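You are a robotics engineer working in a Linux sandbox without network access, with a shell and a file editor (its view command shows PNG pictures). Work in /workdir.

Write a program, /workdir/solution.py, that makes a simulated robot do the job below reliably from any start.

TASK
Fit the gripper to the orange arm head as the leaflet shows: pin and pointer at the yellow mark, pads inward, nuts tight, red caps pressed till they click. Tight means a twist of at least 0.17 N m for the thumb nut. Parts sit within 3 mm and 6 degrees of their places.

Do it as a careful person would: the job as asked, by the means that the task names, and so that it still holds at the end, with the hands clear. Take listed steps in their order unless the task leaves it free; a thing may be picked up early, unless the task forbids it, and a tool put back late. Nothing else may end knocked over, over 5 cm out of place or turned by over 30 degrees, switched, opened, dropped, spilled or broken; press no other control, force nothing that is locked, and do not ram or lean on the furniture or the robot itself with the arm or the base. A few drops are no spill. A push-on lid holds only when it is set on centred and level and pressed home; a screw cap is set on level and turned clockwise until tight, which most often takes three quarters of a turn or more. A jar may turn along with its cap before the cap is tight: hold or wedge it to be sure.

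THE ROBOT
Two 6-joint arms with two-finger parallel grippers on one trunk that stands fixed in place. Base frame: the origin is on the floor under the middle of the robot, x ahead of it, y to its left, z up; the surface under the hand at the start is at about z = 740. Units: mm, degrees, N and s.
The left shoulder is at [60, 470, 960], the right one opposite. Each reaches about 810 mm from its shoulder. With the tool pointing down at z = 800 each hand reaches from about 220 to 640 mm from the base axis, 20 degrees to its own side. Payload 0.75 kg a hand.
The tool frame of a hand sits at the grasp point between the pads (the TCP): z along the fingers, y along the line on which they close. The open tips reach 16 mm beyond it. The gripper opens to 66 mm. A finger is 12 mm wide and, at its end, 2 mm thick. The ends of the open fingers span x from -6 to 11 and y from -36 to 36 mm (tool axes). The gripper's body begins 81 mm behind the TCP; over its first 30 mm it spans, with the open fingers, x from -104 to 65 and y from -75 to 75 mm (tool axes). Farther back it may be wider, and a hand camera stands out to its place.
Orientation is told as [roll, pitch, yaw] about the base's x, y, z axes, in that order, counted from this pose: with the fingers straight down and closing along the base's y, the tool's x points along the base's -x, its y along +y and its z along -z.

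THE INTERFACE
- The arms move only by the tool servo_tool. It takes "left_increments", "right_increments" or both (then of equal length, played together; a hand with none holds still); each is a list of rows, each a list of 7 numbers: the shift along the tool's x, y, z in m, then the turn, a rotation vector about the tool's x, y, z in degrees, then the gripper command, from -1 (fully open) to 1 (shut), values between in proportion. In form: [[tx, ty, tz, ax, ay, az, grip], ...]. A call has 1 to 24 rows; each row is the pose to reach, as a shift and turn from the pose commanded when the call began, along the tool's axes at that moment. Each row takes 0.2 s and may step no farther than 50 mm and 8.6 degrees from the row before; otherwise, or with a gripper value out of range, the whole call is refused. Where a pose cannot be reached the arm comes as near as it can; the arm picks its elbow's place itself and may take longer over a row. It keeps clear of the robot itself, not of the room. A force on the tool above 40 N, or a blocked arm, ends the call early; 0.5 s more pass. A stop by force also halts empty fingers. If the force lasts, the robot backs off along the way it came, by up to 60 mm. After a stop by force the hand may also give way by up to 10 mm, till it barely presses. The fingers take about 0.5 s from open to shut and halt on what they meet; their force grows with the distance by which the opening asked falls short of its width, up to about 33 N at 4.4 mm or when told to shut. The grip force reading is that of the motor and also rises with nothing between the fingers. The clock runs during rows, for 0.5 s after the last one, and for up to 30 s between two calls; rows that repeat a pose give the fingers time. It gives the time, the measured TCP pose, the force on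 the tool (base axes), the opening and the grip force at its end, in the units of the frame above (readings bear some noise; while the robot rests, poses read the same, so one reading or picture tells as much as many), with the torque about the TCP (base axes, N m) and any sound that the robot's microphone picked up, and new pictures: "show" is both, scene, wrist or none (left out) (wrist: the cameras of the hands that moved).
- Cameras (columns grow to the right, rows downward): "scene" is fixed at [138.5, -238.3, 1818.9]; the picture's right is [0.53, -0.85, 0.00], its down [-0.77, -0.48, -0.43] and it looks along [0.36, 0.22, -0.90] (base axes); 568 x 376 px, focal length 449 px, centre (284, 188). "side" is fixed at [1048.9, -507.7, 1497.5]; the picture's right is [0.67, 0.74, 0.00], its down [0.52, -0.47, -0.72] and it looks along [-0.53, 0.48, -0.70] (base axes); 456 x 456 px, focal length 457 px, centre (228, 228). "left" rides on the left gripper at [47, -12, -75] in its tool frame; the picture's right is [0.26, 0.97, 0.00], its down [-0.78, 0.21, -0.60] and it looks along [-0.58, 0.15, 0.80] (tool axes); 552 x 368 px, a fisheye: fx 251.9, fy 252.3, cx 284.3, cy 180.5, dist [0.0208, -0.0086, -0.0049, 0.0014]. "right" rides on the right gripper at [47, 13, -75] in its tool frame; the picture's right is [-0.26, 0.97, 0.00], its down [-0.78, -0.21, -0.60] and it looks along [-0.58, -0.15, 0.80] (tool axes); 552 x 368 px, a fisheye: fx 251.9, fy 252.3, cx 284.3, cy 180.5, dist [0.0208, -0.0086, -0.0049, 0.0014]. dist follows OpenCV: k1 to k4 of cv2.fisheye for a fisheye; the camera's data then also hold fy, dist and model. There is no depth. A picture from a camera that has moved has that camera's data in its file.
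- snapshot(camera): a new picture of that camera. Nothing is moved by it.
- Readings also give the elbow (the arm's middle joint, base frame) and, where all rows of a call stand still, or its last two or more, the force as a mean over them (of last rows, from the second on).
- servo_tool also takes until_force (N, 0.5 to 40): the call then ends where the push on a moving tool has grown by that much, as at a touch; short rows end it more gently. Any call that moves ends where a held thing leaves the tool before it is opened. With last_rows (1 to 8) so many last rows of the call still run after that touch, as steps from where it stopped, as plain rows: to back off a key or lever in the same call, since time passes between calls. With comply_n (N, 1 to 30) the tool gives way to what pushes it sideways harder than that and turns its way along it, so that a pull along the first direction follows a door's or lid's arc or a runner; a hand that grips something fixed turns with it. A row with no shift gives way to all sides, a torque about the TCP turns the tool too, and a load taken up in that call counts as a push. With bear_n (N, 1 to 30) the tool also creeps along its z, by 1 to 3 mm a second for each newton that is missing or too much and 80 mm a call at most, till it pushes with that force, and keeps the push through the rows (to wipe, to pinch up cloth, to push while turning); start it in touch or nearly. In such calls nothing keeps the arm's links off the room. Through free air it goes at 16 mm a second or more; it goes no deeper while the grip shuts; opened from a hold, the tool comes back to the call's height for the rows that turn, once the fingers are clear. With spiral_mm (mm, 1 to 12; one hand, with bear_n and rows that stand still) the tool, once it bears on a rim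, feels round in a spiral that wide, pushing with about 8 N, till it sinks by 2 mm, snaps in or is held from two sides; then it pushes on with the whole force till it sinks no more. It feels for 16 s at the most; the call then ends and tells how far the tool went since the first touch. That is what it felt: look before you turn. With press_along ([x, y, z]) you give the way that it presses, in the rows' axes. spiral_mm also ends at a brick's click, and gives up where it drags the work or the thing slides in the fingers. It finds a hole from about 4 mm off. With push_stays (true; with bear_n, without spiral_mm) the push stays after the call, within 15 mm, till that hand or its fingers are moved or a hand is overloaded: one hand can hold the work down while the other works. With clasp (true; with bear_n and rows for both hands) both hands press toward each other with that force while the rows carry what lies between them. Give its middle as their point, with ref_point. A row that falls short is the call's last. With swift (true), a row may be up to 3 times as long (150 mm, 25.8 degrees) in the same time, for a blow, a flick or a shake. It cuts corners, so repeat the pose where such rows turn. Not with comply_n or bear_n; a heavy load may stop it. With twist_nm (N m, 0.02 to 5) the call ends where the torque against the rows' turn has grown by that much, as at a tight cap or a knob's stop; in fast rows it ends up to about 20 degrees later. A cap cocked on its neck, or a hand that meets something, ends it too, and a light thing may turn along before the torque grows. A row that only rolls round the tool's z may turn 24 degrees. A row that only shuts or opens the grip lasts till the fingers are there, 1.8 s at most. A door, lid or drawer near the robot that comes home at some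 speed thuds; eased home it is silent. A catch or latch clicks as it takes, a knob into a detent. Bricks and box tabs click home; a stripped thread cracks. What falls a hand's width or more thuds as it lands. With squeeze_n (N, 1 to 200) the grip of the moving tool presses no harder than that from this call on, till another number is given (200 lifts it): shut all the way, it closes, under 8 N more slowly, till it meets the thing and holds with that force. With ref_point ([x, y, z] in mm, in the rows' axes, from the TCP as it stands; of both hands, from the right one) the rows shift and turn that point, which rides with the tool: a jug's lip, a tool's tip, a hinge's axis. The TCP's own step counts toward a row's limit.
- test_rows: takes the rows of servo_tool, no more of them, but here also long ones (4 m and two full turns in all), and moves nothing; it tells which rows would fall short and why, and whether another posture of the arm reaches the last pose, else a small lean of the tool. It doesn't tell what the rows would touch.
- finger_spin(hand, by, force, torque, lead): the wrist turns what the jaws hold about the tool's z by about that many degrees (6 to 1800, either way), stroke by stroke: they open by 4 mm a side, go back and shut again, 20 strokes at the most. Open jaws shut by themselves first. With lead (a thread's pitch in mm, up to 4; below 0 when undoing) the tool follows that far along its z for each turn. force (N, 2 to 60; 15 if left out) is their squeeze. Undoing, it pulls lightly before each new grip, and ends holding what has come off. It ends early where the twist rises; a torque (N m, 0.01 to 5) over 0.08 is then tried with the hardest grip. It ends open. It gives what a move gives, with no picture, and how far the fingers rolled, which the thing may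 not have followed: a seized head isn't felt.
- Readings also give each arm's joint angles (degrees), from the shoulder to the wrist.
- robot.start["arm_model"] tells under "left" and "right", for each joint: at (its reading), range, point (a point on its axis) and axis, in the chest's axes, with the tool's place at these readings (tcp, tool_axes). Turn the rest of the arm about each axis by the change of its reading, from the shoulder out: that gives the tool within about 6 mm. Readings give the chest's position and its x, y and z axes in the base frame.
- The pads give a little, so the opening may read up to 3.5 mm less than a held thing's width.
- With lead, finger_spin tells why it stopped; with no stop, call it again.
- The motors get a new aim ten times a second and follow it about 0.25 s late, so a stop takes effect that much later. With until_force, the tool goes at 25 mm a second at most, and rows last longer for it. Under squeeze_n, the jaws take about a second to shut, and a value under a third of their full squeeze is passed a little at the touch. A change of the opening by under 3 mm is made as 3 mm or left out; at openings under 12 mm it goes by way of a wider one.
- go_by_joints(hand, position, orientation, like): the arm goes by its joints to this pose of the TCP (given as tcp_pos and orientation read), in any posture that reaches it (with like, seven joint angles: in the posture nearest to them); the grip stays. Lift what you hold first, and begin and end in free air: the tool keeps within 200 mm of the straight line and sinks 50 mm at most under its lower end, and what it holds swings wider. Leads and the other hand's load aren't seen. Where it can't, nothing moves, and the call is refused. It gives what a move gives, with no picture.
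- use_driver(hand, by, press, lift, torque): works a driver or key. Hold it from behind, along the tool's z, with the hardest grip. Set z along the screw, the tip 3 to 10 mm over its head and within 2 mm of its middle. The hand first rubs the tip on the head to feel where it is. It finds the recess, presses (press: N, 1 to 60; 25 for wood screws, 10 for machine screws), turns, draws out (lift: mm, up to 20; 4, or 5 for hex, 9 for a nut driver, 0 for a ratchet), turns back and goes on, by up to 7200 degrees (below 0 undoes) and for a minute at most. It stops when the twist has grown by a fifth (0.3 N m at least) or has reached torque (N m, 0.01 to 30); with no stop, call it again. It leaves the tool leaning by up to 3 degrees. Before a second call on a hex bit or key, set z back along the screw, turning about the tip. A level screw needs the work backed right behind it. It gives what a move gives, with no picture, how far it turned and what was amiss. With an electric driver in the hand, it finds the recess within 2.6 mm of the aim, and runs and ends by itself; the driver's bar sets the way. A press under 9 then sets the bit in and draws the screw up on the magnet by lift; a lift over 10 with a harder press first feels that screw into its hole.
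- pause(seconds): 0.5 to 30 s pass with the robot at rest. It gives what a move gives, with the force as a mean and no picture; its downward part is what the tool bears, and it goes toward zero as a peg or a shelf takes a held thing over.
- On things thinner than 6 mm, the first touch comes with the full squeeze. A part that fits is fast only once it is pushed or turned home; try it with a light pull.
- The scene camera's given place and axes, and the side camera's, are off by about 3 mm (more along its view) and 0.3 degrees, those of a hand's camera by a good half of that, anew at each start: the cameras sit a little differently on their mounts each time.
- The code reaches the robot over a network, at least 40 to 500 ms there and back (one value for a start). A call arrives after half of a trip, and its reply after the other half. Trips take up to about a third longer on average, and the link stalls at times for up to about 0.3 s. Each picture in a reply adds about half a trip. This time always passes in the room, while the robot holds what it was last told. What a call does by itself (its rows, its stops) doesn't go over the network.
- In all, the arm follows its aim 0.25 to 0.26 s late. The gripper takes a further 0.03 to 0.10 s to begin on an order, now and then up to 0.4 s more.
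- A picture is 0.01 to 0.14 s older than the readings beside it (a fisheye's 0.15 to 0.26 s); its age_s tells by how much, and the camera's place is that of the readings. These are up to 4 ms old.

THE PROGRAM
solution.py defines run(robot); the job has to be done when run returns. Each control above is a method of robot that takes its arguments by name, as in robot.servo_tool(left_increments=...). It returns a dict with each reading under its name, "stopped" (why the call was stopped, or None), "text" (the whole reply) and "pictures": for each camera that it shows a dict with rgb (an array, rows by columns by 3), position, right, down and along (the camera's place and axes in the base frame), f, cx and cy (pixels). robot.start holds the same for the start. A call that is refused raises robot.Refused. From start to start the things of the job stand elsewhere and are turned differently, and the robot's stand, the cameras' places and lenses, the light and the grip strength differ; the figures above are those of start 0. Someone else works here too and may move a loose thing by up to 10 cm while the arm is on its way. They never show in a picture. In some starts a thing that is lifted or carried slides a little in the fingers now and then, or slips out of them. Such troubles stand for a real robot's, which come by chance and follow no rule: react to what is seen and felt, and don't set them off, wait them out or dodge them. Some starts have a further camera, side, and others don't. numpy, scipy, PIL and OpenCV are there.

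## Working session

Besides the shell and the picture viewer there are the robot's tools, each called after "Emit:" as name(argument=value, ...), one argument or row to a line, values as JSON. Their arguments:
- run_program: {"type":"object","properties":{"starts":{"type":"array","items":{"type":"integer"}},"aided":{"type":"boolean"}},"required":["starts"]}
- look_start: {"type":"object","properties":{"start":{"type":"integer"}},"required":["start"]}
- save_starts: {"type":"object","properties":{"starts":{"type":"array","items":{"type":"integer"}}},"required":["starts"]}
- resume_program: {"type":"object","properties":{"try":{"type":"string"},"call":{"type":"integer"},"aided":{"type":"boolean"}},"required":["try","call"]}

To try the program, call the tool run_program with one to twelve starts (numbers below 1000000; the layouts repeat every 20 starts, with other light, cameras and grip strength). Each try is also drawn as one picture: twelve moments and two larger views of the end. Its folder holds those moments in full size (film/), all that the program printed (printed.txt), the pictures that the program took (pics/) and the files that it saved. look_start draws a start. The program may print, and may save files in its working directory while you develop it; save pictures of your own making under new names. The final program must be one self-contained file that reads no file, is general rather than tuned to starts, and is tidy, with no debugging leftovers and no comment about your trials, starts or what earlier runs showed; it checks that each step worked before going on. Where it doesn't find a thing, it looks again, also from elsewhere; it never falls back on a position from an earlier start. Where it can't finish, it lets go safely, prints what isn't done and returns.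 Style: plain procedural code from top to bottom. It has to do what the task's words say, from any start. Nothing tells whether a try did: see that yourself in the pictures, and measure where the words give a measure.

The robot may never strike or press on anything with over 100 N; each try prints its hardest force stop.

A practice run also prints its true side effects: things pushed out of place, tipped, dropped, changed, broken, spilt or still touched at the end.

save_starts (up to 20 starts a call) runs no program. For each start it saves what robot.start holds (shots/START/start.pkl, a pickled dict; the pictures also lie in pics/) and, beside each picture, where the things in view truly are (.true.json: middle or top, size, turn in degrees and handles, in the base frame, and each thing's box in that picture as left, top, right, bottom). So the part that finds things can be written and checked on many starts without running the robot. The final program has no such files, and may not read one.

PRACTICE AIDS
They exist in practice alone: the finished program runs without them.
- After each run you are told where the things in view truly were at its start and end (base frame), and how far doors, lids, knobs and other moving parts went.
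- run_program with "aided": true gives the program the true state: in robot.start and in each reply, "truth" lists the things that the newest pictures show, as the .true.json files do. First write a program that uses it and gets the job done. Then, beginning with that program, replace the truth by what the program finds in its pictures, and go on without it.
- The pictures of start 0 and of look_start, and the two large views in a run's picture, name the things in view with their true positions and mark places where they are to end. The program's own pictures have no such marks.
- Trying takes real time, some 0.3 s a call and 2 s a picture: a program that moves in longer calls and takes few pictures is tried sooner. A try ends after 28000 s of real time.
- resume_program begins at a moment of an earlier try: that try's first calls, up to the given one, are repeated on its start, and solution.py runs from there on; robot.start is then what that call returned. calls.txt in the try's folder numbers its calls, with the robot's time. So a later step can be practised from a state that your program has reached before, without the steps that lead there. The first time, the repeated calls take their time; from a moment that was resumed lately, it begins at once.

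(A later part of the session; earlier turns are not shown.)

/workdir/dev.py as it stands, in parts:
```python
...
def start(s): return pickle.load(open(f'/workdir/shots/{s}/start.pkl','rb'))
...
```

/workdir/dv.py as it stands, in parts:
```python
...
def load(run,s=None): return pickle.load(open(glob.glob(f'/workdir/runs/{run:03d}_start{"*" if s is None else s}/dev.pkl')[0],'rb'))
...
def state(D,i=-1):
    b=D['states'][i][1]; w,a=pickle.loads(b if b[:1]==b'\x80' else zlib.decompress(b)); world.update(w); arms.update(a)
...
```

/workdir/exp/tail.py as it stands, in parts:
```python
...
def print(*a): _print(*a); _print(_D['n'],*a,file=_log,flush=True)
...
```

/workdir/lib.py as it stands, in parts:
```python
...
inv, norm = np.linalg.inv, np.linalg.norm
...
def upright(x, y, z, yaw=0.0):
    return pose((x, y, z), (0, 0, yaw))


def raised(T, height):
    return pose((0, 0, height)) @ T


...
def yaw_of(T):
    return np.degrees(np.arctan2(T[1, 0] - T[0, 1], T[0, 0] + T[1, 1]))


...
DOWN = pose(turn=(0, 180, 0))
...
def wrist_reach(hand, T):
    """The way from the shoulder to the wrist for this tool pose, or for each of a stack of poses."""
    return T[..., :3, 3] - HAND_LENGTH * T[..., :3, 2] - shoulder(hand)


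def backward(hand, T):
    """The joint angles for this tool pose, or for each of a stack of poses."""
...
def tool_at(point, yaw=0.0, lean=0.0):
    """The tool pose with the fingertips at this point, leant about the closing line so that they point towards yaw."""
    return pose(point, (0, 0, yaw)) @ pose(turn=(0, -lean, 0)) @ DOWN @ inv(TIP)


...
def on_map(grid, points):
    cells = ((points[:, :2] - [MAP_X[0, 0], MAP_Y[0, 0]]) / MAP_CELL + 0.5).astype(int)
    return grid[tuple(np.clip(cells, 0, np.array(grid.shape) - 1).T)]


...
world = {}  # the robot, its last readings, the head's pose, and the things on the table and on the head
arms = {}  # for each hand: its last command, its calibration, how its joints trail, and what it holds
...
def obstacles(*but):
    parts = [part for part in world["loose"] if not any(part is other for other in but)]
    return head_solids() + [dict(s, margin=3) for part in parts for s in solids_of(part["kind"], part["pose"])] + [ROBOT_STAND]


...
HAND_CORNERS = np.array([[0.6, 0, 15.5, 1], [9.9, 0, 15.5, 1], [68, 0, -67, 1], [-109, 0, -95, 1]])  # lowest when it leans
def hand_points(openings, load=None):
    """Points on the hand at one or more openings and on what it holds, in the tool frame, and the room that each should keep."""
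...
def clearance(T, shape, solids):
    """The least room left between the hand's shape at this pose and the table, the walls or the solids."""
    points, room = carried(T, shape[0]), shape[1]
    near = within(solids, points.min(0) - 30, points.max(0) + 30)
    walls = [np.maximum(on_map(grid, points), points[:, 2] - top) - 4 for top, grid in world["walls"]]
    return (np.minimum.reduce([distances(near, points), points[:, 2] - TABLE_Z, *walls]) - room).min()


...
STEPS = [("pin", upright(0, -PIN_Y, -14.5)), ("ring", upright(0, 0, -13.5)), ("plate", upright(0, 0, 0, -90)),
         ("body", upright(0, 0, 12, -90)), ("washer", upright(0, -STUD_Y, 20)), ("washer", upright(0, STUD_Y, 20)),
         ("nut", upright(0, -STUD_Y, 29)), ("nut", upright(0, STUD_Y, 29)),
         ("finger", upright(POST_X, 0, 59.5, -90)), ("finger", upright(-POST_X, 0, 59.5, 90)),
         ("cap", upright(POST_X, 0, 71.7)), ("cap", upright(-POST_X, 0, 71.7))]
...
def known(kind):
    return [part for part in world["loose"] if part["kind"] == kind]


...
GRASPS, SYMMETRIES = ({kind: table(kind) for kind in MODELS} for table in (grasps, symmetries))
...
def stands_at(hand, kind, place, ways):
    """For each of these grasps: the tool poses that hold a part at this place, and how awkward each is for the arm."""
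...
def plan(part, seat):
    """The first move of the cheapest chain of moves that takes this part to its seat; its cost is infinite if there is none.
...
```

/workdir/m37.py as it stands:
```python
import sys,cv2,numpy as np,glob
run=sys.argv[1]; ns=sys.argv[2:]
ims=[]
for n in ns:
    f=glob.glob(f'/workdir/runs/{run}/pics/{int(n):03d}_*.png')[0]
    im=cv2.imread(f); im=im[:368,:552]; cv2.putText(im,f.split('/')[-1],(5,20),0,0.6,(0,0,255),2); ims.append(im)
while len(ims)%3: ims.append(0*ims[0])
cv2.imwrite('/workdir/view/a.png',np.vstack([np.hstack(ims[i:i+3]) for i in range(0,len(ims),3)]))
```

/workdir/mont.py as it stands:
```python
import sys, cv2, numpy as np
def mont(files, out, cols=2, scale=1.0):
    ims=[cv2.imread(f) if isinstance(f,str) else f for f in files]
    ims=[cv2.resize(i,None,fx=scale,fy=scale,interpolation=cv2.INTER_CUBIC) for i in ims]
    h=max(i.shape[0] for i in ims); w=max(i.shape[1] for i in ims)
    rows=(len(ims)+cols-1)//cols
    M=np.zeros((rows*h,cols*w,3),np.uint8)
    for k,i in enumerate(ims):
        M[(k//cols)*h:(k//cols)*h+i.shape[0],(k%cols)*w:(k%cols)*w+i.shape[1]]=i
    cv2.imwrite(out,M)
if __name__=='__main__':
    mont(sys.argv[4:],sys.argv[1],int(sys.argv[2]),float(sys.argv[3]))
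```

View /workdir/view/a.png

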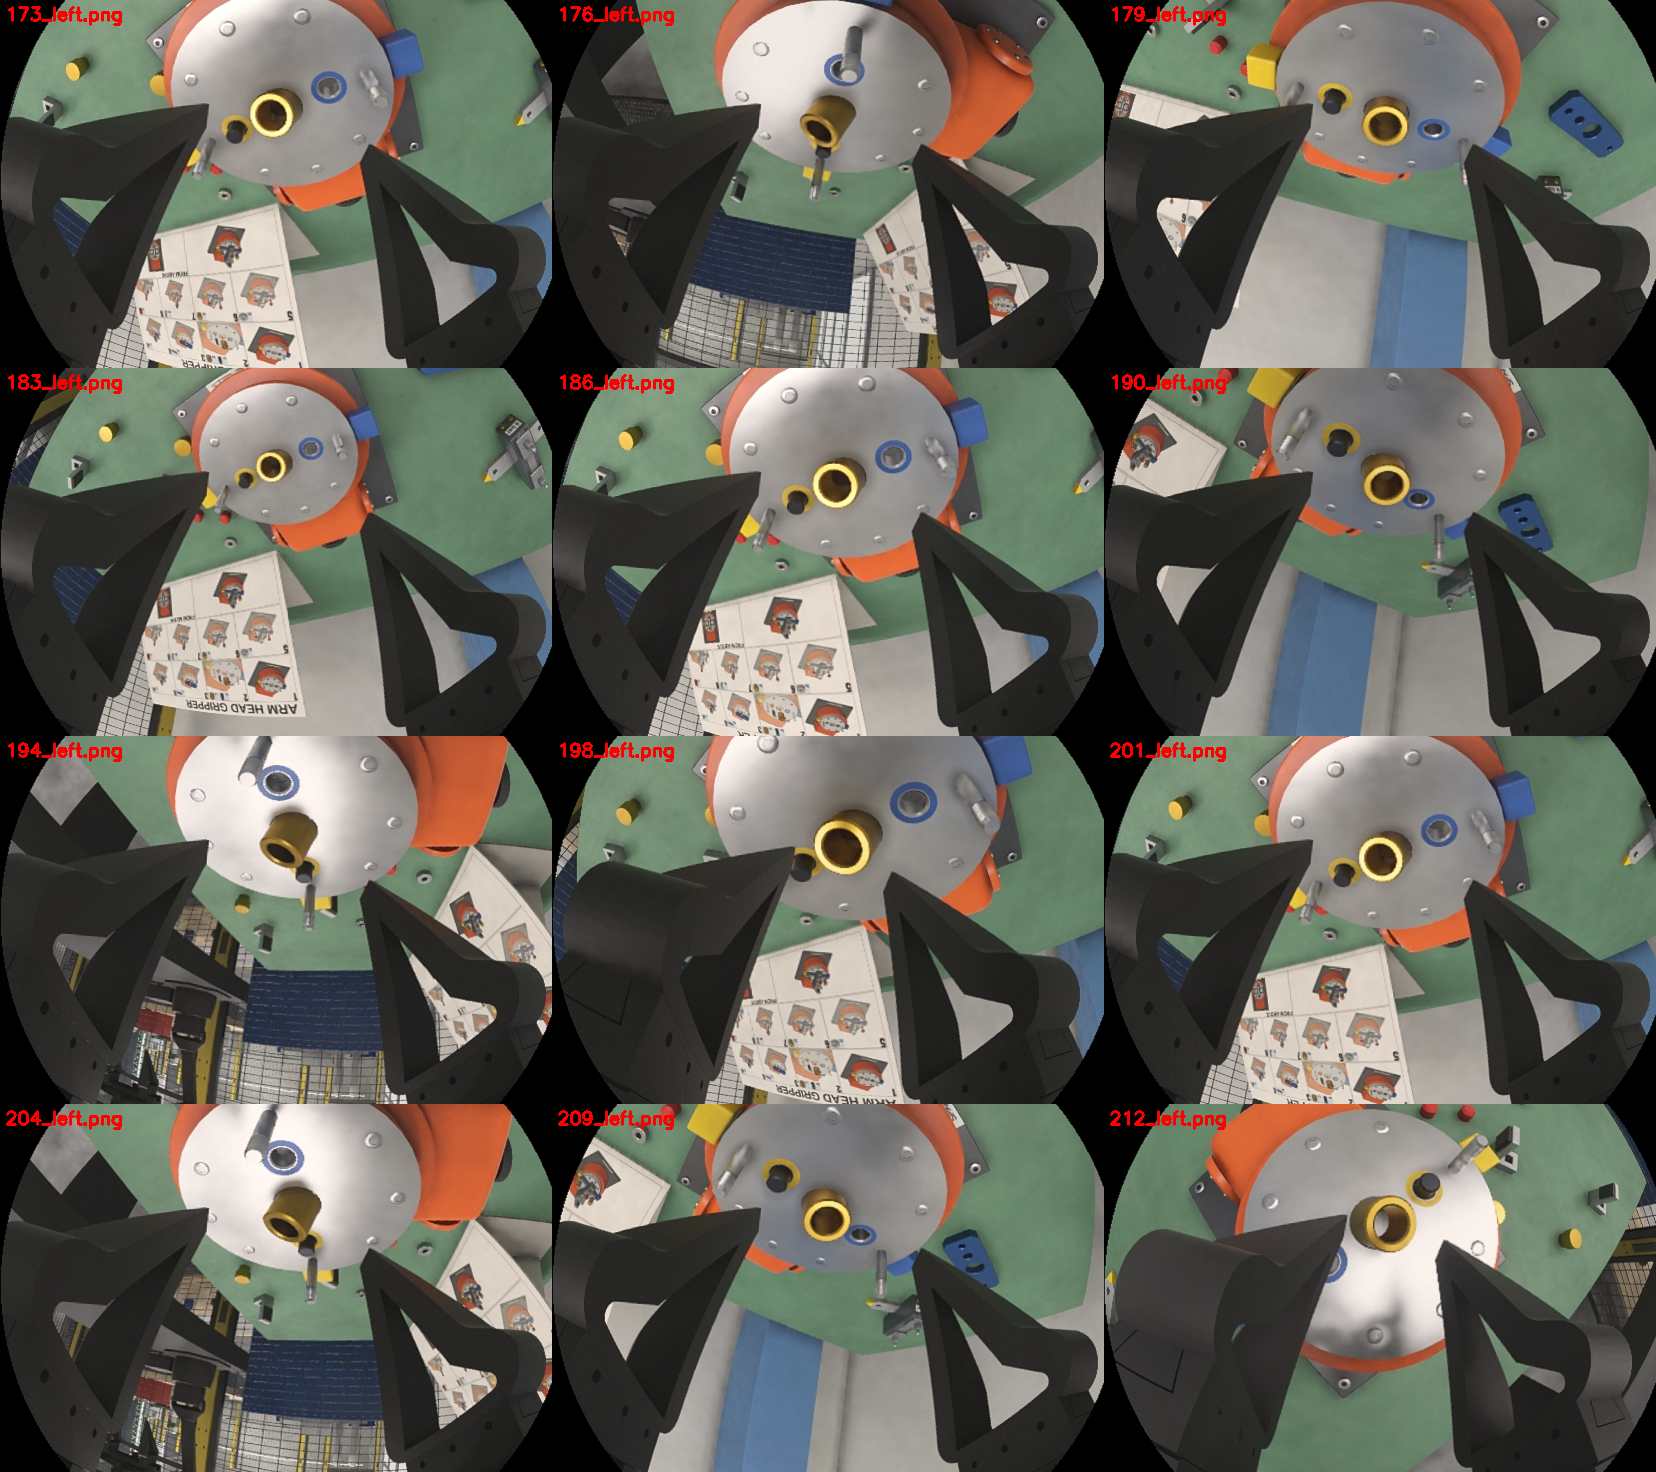

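```bash
cd /workdir && export OMP_NUM_THREADS=1 && cat dv.py; ls -d runs/*start{16,36,56,76,96,116,136,156,176,196,216,236} 2>/dev/null; cat z18.py
```

```text
exec(open('/workdir/lib.py').read())
import zlib,pickle,glob,sys,time
from mont import mont
np.set_printoptions(precision=2,suppress=True,linewidth=200)
NAME={'centring ring':'ring','index pin':'pin','adaptor plate':'plate','gripper body':'body','thick washer':'washer','gripper finger':'finger','thumb nut':'nut','lock cap':'cap'}
def tpose(t):
    k=NAME[t['name']]; return k,upright(*t['centre'][:2],t['foot_top_z'][0],t['yaw'])@pose({'body':(-6,0,0),'finger':(0,8,0)}.get(k,(0,0,0)))
def load(run,s=None): return pickle.load(open(glob.glob(f'/workdir/runs/{run:03d}_start{"*" if s is None else s}/dev.pkl')[0],'rb'))
def getview(D,i):
    v=D['views'][i]; w=make_view(v['lens'],v['pose'],v['green']); w.update({k:x for k,x in v.items()}); return w
def draw(v,model,T,others=(),im=None,s=1,col=(255,0,255),o=(0,0),sp=3):
    eye=carried(inv(T),v['pose'][:3,3]); P,_=edge_points(model,eye,sp*norm(eye)/v['lens']['f']); R=P-eye
    ok=(cast(model,eye,R)[0]>1-.5/norm(R,axis=1))&shown(v,carried(T,P),others); uv=pixels_of(v,carried(T,P[ok]))
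    if im is not None:
        for u in (uv-o+.5)*s-.5: cv2.circle(im,tuple((u*16).astype(int)),14 if s<2 else 18,col,-1,cv2.LINE_AA,4)
    return uv
def overlay(v,items,size=440,pad=20,txt=''):
    uv=np.concatenate([draw(v,*it) for it in items]); H,W=v['smooth'].shape[:2]
    if len(uv)==0 or pad>300: lo,hi=np.zeros(2,int),np.array([W,H])
    else: lo=np.maximum(uv.min(0)-pad,0).astype(int); hi=np.minimum(uv.max(0)+pad,(W,H)).astype(int)
    s=size/(hi-lo).max(); im=cv2.resize(np.clip(v['lens']['rgb'][lo[1]:hi[1],lo[0]:hi[0]]*(np.array([117,150,122])/v['green']),0,255).astype(np.uint8)[...,::-1],None,fx=s,fy=s,interpolation=cv2.INTER_CUBIC)
    for it,c in zip(items,[(255,0,255),(255,255,0),(0,255,255)]*9): draw(v,*it[:2],it[2] if len(it)>2 else (),im,s,c,lo)
    if v['jaws']: im=im[::-1,::-1].copy()
    cv2.putText(im,txt,(3,14),0,.5,(0,0,0),3); cv2.putText(im,txt,(3,14),0,.5,(255,255,255),1); return im
def state(D,i=-1):
    b=D['states'][i][1]; w,a=pickle.loads(b if b[:1]==b'\x80' else zlib.decompress(b)); world.update(w); arms.update(a)
def vstate(D,i):
    w,a=pickle.loads(D['views'][i]['state']); world.update(w); arms.update(a); return getview(D,i)
runs/025_start136
runs/027_start156
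runs/030_start176
runs/031_start216
runs/033_start196
runs/034_start236
from p3 import *
def job(n):
    s=n%20; setup(s); rng=np.random.default_rng(n); t0=time.process_time(); parts=world['loose']
    for p in parts:
        k=p['kind']; so=obstacles(p)
        for _ in range(200):
            a=rng.uniform(0,7); d=rng.uniform(0,70); T=pose((d*np.cos(a),d*np.sin(a),0))@spun(k,p['pose'],rng.uniform(0,360)); P=carried(T,OUTLINES[k])*[1,1,0]; m=middle_of(k,T)
            if distances(so,P).min()>12 and on_map(world['walls'][0][1],P).min()>8 and on_map(world['table'],P).min()>20 and m[0]<745: p['pose']=T; break
    out=[]
    for kind,seat in STEPS:
        before={id(p):(p,p['pose'].copy()) for p in known(kind)}
        r=simulate(kind,seat) if known(kind) else ' ?'
        gone=[(p,T) for p,T in before.values() if not any(p is q for q in world['loose'])]
        if 'IMP' in r or ('(' in r and int(r.split('(')[1].split(')')[0])>24):
            T=gone[0][1]; m=middle_of(kind,T)
            out.append('%s%s @%d,%d y%d reach %d wall %d head %d'%(kind,r,m[0],m[1],yaw_of(T),min(norm(m[:2]-shoulder(x)[:2]) for x in HANDS),on_map(world['walls'][0][1],m[None])[0],distances(head_solids(),m[None]*[1,1,0])[0]))
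        world['fitted'].append((kind,seat))
    return '%3d %s %.0fs '%(n,world['head'][:2,3],time.process_time()-t0)+' | '.join(out)
if __name__=='__main__':
    with mp.Pool(2) as p:
        for l in p.imap(job,eval(sys.argv[1])): print(l,flush=True)
```

```bash
cd /workdir && export OMP_NUM_THREADS=1 && ls runs/037_start256/pics/*.png | sed 's/.*\///' | tr '\n' ' '
```

```text
000_left.png 000_right.png 000_scene.png 000_side.png 003_scene.png 007_left.png 011_left.png 016_left.png 020_left.png 024_left.png 028_left.png 031_left.png 035_left.png 042_right.png 046_right.png 051_right.png 055_right.png 059_right.png 063_right.png 066_right.png 070_right.png 076_left.png 080_left.png 090_left.png 094_left.png 102_left.png 106_left.png 110_left.png 114_left.png 117_left.png 121_left.png 124_left.png 128_left.png 135_right.png 138_right.png 141_right.png 148_left.png 152_left.png 155_left.png 158_left.png 164_right.png 167_right.png 170_right.png 176_left.png 179_left.png 182_left.png 186_left.png 189_left.png 192_left.png 196_left.png 201_right.png 204_right.png 208_right.png 215_left.png 218_left.png 222_left.png 225_left.png 228_left.png 231_left.png 234_left.png 238_left.png 241_left.png 244_left.png 247_left.png 
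```

```bash
cd /workdir && export OMP_NUM_THREADS=1 && cat p3.py | head -40; cat > z20.py <<'E'
from dv import *
ims=[]
for run,s in ((34,236),(31,216),(33,196),(30,176)):
    D=load(run,s); state(D,1); world.update(tried=[],detours=0)
    ring=known('ring')[0]; ring['pose']=upright(748,173,740)
    print(s,'wall',[float(on_map(g,ring['pose'][None,:3,3])[0]) for t,g in world['walls']],plan(ring,STEPS[1][1])['cost'])
    so=obstacles(ring)
    for g in GRASPS['ring']:
        if 36<=g['lean']<=60:
            (st,),(c,)=stands_at('left','ring',ring,[g]); shape=hand_points([44,25])
            ok=np.nonzero(np.isfinite(c))[0]
            print(' ',g['lean'],[(round(yaw_of(st[i]@DOWN)),round(c[i],1),round(clearance(st[i],shape,so),1),round(clearance(raised(st[i],6),shape,so),1)) for i in ok][:9])
    im=np.dstack([(g==0)*200 for t,g in world['walls']]).astype(np.uint8); im[world['table']==0]//=2; im[world['table']==0]+=40
    cv2.circle(im,(int((173+640)/2),int((748-170)/2)),7,(0,255,255),1); ims.append(im[::-1,::-1].copy())
cv2.imwrite('view/a.png',np.vstack([np.hstack(ims[:2]),np.hstack(ims[2:])]))
E
python z20.py
```

```text
from dv import *
import json, multiprocessing as mp
def setup(s):
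    st=pickle.load(open(f'shots/{s}/start.pkl','rb')); ts={}
    for f in glob.glob(f'shots/{s}/pics/*.true.json'):
        j=json.load(open(f)); j=j if isinstance(j,list) else j.get('things',j)
        for t in j: ts[(t['name'],tuple(t['centre']))]=t
    parts=[dict(zip(('kind','pose'),tpose(t)),ground='table',sure=1) for t in ts.values() if t['name'] in NAME]
    p=st['pictures']['scene']; v=make_view(p,camera_pose(p),table_colour(p['rgb'])); h=find_head(v)[1]
    world.update(head=upright(*{3:(440,70),5:(440,70),16:(440,70),7:(490,-30),11:(490,120),12:(490,70),14:(490,70),13:(540,-30),18:(540,-80)}.get(s,(490,20)),840),fitted=[],loose=parts,tried=[],detours=0)
    world['table'],world['walls']=map_table([v],head_solids())
    D=glob.glob('runs/03[0-4]_start*'); D=[d for d in sorted(D) if int(d.split('start')[1])%20==s and glob.glob(d+'/dev.pkl') and pickle.load(open(d+'/dev.pkl','rb'))['states']]
    if D:
        w,a=pickle.loads(zlib.decompress(pickle.load(open(D[-1]+'/dev.pkl','rb'))['states'][0][1])); world['table'],world['walls']=w['table'],w['walls']
        for p in w['loose']:
            if missing(p['kind']) and not any(norm(p['pose'][:2,3]-q['pose'][:2,3])<25 for q in parts): parts.append(dict(p,ground='table'))
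    return bool(D)
def wl(T): return np.degrees(np.arctan2(-T[2,0],-T[2,2]))
def simulate(kind,seat,only=None):
    out=''; world['detours']=0
    for k in range(6):
        part,m=min(((p,plan(p,seat)) for p in ([only] if only else known(kind))),key=lambda o:o[1]['cost'])
        if not np.isfinite(m['cost']): out+=' IMPOSSIBLE'; break
        out+=' %s%d/%d'%(m['hand'][0],wl(m['start']),wl(m['end']))+('(%.0f)'%m['cost'] if k==0 else '')
        if not m['ground']: break
        part.update(pose=m['end']@inv(m['grasp']['tool']),ground=m['ground']); world['detours']+=1; only=part
        if m['ground']=='grey': out+='F'
    world['loose']=[p for p in world['loose'] if p is not part]
    return out
def job(s):
    real=setup(s); t0=time.process_time(); out=[]
    for kind,seat in STEPS:
        out.append(kind[:2]+(simulate(kind,seat) if known(kind) else ' ?')); world['fitted'].append((kind,seat))
    return '%2d%s %s %.0fs '%(s,' ' if real else '*',world['head'][:2,3],time.process_time()-t0)+' | '.join(out)
if __name__=='__main__':
    with mp.Pool(2) as p:
        for l in p.imap(job,list(map(int,sys.argv[1:])) or range(20)): print(l,flush=True)
236 wall [84.0, 84.0, 87.544189453125] inf
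  36 []
  42 []
  48 []
  54 []
  60 []
216 wall [88.78759765625, 88.78759765625, 92.331787109375] inf
  36 []
  42 []
  48 []
  54 []
  60 []
196 wall [84.0, 84.0, 87.544189453125] inf
  36 []
  42 []
  48 []
  54 []
  60 []
176 wall [86.36279296875, 86.36279296875, 89.906982421875] inf
  36 []
  42 []
  48 []
  54 []
  60 []
```

View /workdir/view/a.png

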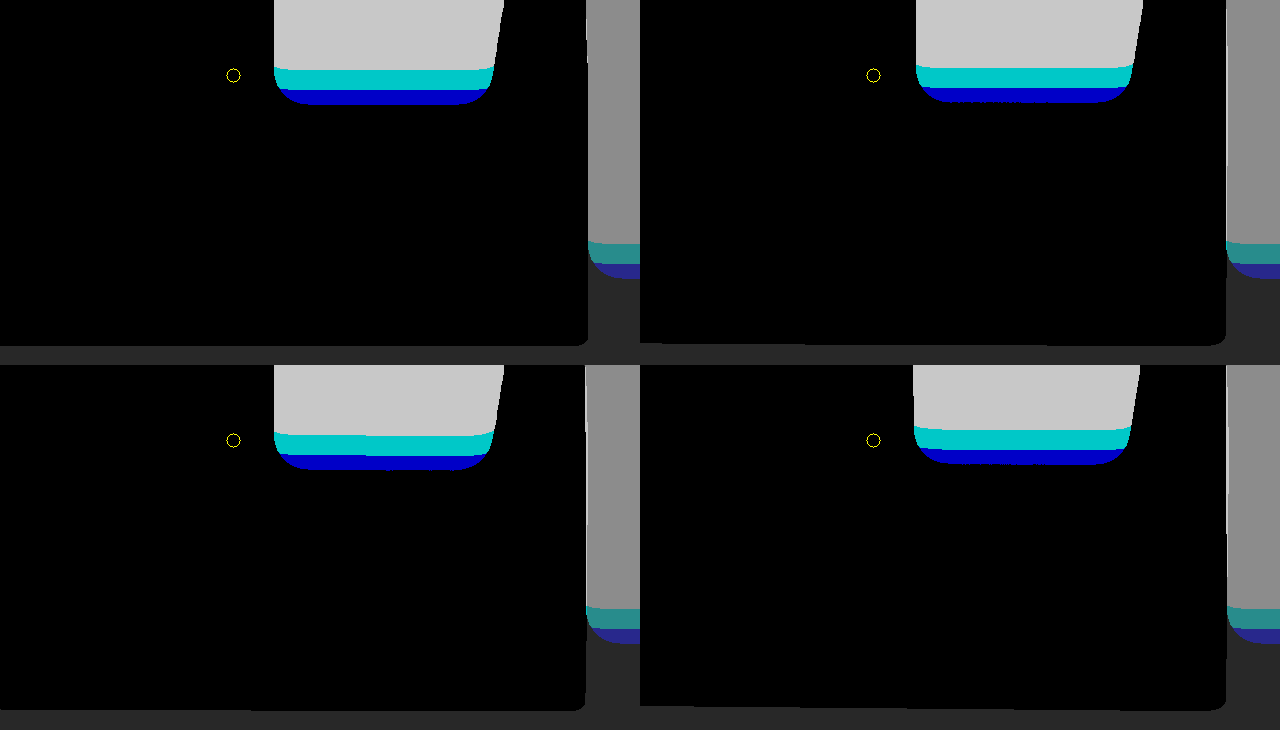

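```bash
cd /workdir && export OMP_NUM_THREADS=1 && cat > z21.py <<'E'
from dv import *
for R in (720,735,749,765,780,795):
  out=[]
  for lean in range(36,91,6):
    T=tool_at((60+R,470,758.5),0,lean); q=backward('left',T)
    out.append('%d: s%.0f b%.0f z%.0f'%(lean,norm(wrist_reach('left',T)),q[4],(T[2]@HAND_CORNERS.T).min()-740))
  print(R,' | '.join(out))
st=pickle.load(open('shots/0/start.pkl','rb'))
for j in st['arm_model']['left']['joints'] if 'joints' in st['arm_model']['left'] else st['arm_model']['left']: print(j)
E
python z21.py
```

```text
720 36: s598 b42 z16 | 42: s581 b28 z15 | 48: s566 b15 z15 | 54: s553 b4 z15 | 60: s543 b6 z5 | 66: s537 b16 z-5 | 72: s533 b25 z-16 | 78: s533 b33 z-26 | 84: s535 b41 z-36 | 90: s542 b48 z-44
735 36: s613 b52 z16 | 42: s596 b34 z15 | 48: s581 b20 z15 | 54: s568 b8 z15 | 60: s558 b2 z5 | 66: s551 b12 z-5 | 72: s547 b21 z-16 | 78: s547 b30 z-26 | 84: s550 b38 z-36 | 90: s556 b44 z-44
749 36: s627 b52 z16 | 42: s610 b44 z15 | 48: s595 b26 z15 | 54: s582 b13 z15 | 60: s572 b2 z5 | 66: s565 b9 z-5 | 72: s561 b18 z-16 | 78: s560 b26 z-26 | 84: s563 b34 z-36 | 90: s569 b41 z-44
765 36: s643 b52 z16 | 42: s626 b45 z15 | 48: s611 b37 z15 | 54: s598 b20 z15 | 60: s588 b7 z5 | 66: s581 b4 z-5 | 72: s577 b13 z-16 | 78: s576 b22 z-26 | 84: s578 b29 z-36 | 90: s584 b35 z-44
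780 36: s658 b52 z16 | 42: s641 b45 z15 | 48: s626 b37 z15 | 54: s613 b29 z15 | 60: s603 b16 z5 | 66: s595 b3 z-5 | 72: s591 b7 z-16 | 78: s590 b16 z-26 | 84: s593 b23 z-36 | 90: s598 b29 z-44
795 36: s673 b52 z16 | 42: s656 b45 z15 | 48: s641 b37 z15 | 54: s628 b30 z15 | 60: s618 b22 z5 | 66: s610 b14 z-5 | 72: s606 b6 z-16 | 78: s605 b6 z-26 | 84: s607 b11 z-36 | 90: s612 b19 z-44
at
range
point
axis
slides
tcp
tool_axes
```

```bash
cd /workdir && export OMP_NUM_THREADS=1 && cat > z21.py <<'E'
from dv import *
for R in (700,720,735,749,765):
  out=[]
  for lean in range(36,64,3):
    T=tool_at((60+R,470,758.5),0,lean); q=backward('left',T)
    out.append('%d: s%.0f q%.1f b%.0f z%.0f'%(lean,norm(wrist_reach('left',T)),q[1],q[4],(T[2]@HAND_CORNERS.T).min()-740))
  print(R,' | '.join(out))
st=pickle.load(open('shots/0/start.pkl','rb'))
print(st['arm_model']['left']['range'])
for run,s in ((34,236),(31,216),(33,196),(30,176),(35,238),(35,239),(35,240),(35,241)):
    D=load(run,s); state(D,1); print(arms['left']['offsets'],arms['right']['offsets'])
E
python z21.py; grep -n "REACH\|810" lib.py | head
```

```text
700 36: s578 q63.9 b34 z16 | 39: s569 q62.1 b28 z15 | 42: s561 q60.7 b22 z15 | 45: s553 q59.7 b16 z15 | 48: s546 q59.0 b10 z15 | 51: s539 q58.6 b5 z15 | 54: s533 q58.4 b0 z15 | 57: s528 q58.5 b5 z11 | 60: s524 q58.8 b10 z5 | 63: s520 q59.2 b15 z-0
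720 36: s598 q71.9 b42 z16 | 39: s589 q68.5 b34 z15 | 42: s581 q66.2 b28 z15 | 45: s573 q64.6 b21 z15 | 48: s566 q63.5 b15 z15 | 51: s559 q62.8 b10 z15 | 54: s553 q62.3 b4 z15 | 57: s548 q62.2 b1 z11 | 60: s543 q62.3 b6 z5 | 63: s540 q62.6 b11 z-0
735 36: s613 q81.1 b52 z16 | 39: s604 q77.5 b44 z15 | 42: s596 q72.1 b34 z15 | 45: s588 q69.4 b26 z15 | 48: s581 q67.7 b20 z15 | 51: s574 q66.6 b14 z15 | 54: s568 q65.8 b8 z15 | 57: s563 q65.5 b3 z11 | 60: s558 q65.4 b2 z5 | 63: s554 q65.5 b7 z-0
749 36: s627 q81.0 b52 z16 | 39: s618 q81.7 b48 z15 | 42: s610 q82.4 b44 z15 | 45: s602 q76.7 b34 z15 | 48: s595 q73.1 b26 z15 | 51: s588 q71.1 b19 z15 | 54: s582 q69.8 b13 z15 | 57: s577 q69.1 b7 z11 | 60: s572 q68.7 b2 z5 | 63: s568 q68.7 b4 z-0
765 36: s643 q81.0 b52 z16 | 39: s634 q81.6 b48 z15 | 42: s626 q82.3 b45 z15 | 45: s618 q83.0 b41 z15 | 48: s611 q83.8 b37 z15 | 51: s604 q80.2 b29 z15 | 54: s598 q76.4 b20 z15 | 57: s593 q74.6 b13 z11 | 60: s588 q73.7 b7 z5 | 63: s584 q73.3 b2 z-0
[[-175.0, 175.0], [-104.0, 70.0], [0.0, 0.0], [2.0, 178.0], [-175.0, 175.0], [-105.0, 126.0], [-175.0, 175.0]]
[ 0.19  0.11 -0.45  0.92 -1.45  0.53] [-0.55  0.14  0.14 -0.55  0.59  1.53]
[ 0.24  0.11 -0.48  0.84 -1.45  0.56] [-0.53  0.12  0.22 -0.61  0.49  1.82]
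[ 0.31 -0.01 -0.3   0.83 -1.48  0.59] [-0.48  0.17  0.2  -0.59  0.56  1.65]
[ 0.25  0.1  -0.46  0.84 -1.33  0.54] [-0.45  0.43 -0.08 -0.61  0.64  1.75]
[ 0.31  0.12 -0.07 -0.24  0.59  3.  ] [ 0.61  0.11 -0.16 -2.27  1.64 -1.56]
[-0.37 -0.11  0.37  1.86 -1.99  8.87] [-1.65 -0.03 -0.48  3.13  1.46  2.62]
[ 0.96 -0.05 -0.06 -1.65 -0.32  0.91] [ 1.28  0.2  -0.14 -3.9   0.53  0.72]
[-0.79 -0.12 -0.09  2.67  0.83 -1.74] [ 0.66  0.29 -0.17 -2.32  1.1  -1.12]
```

```bash
cd /workdir && export OMP_NUM_THREADS=1 && ls runs/037_start273/pics/*.png | sed 's/.*\///;s/.png//' | tail -60 | tr '\n' ' '; echo; ls runs/037_start278/pics/*.png | sed 's/.*\///;s/.png//' | tail -30 | tr '\n' ' '; grep -n -B14 -A3 "does not come to rest" runs/035_start238/log.txt | cut -c1-170 | head -60
```

```text
558_right 566_right 571_left 717_left 722_right 726_right 737_right 741_right 751_right 754_right 757_right 766_right 770_right 773_right 776_right 780_right 784_right 787_right 796_right 799_right 807_right 810_right 816_right 826_right 829_right 835_right 839_right 847_right 851_right 852_right 853_right 854_right 859_right 865_right 869_right 877_right 884_right 885_right 886_right 887_right 893_right 899_right 902_right 911_right 918_right 919_right 920_right 921_right 927_right 934_right 939_right 946_right 952_right 964_right 967_right 974_right 979_right 984_right 992_right 997_right 
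710_right 713_right 717_right 727_right 733_right 741_right 744_right 748_right 755_right 757_right 764_right 768_right 776_right 783_right 784_right 785_right 786_right 792_right 799_right 802_right 810_right 815_right 822_right 826_right 834_right 837_right 840_right 848_right 853_right 862_right 313- 731 measure_head f0.77 [-0.2 -0.7  1.4 -0.3  0.5 -0.2]
314- 731 locate v85 0.91 [ 1.  -0.6 -0. ] e [0.91] c [0.97] 
315- 731 choose ==== cap <487.5 -124.7 839.9 y74.8 t0.0> right lean72 cost22.9  t1247
316- 735 measure_head f0.84 [ 0.7  0.5 -0.8 -0.1  0.3 -0.5]
317- 735 locate v86 0.90 [0.5 0.1 0. ] e [0.9] c [0.95] 
318- 742 load v87 f1.00 (tight 0.78 wide 0.87) [-1.5  0.6 -0.4  0.  -0.   0. ] w16.9 t0.1 
319- 745 load v88 f1.00 (tight 0.85 wide 0.89) [ 0.1  0.1 -0.4  0.  -0.  -0. ] w16.9 t2.4 
320- 745 measure_head f0.81 [ 0.9  1.9  1.3 -0.4  0.   0.4]
321- 746 load v89 f1.00 (tight 0.84 wide 0.91) [ 0.1  0.  -0.2  0.  -0.  -0. ] w16.9 t2.5 
322- 746 measure_head f0.80 [ 0.8  1.8  1.3 -0.3  0.1  0.3]
323- 747 load v90 f1.00 (tight 0.84 wide 0.89) [ 0.1 -0.  -0.1  0.  -0.  -0. ] w16.9 t2.5 
324- 747 measure_head f0.80 [ 0.8  1.7  1.2 -0.4  0.1  0.2]
325- 748 load v91 f1.00 (tight 0.83 wide 0.91) [ 0.1  0.  -0.1  0.  -0.  -0. ] w16.9 t2.5 
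326- 748 measure_head f0.80 [ 0.8  1.8  1.3 -0.3  0.1  0.3]
327:748 Trying again: the cap does not come to rest over its seat
328- 752 load v92 f1.00 (tight 0.65 wide 1.00) [-2.7 -0.5  3.6 -0.2 -3.2  0.4] w16.9 t4.4 
329- 753 lower 6.0 () -> 2.2 xy[ 5.8 -3.9]
330- 754 lower -2.0 (1.5,) -> 2.1 xy[ 5.7 -3.2]
```

```bash
cd /workdir && export OMP_NUM_THREADS=1 && python m37.py 037_start273 847 851 854 877 884 887 911 918 921 946 952 964; python - <<'E'
import json,glob
for n in (847,851,854,884,918,952):
    j=json.load(open(glob.glob(f'/workdir/runs/037_start273/pics/{n}_*.json')[0])); print(n,j['position'],j['along'])
E
```

```text
847 [439.1, -155.4, 858.9] [0.3474, 0.9051, 0.2452]
851 [569.5, -113.6, 934.1] [0.0754, 0.9573, 0.2793]
854 [569.6, -113.6, 934.1] [0.075, 0.9573, 0.2793]
884 [570.2, -110.9, 924.7] [0.063, 0.9248, 0.3753]
918 [567.8, -109.5, 914.6] [0.0705, 0.8819, 0.4661]
952 [569.1, -116.4, 916.5] [0.0753, 0.9672, 0.2427]
```

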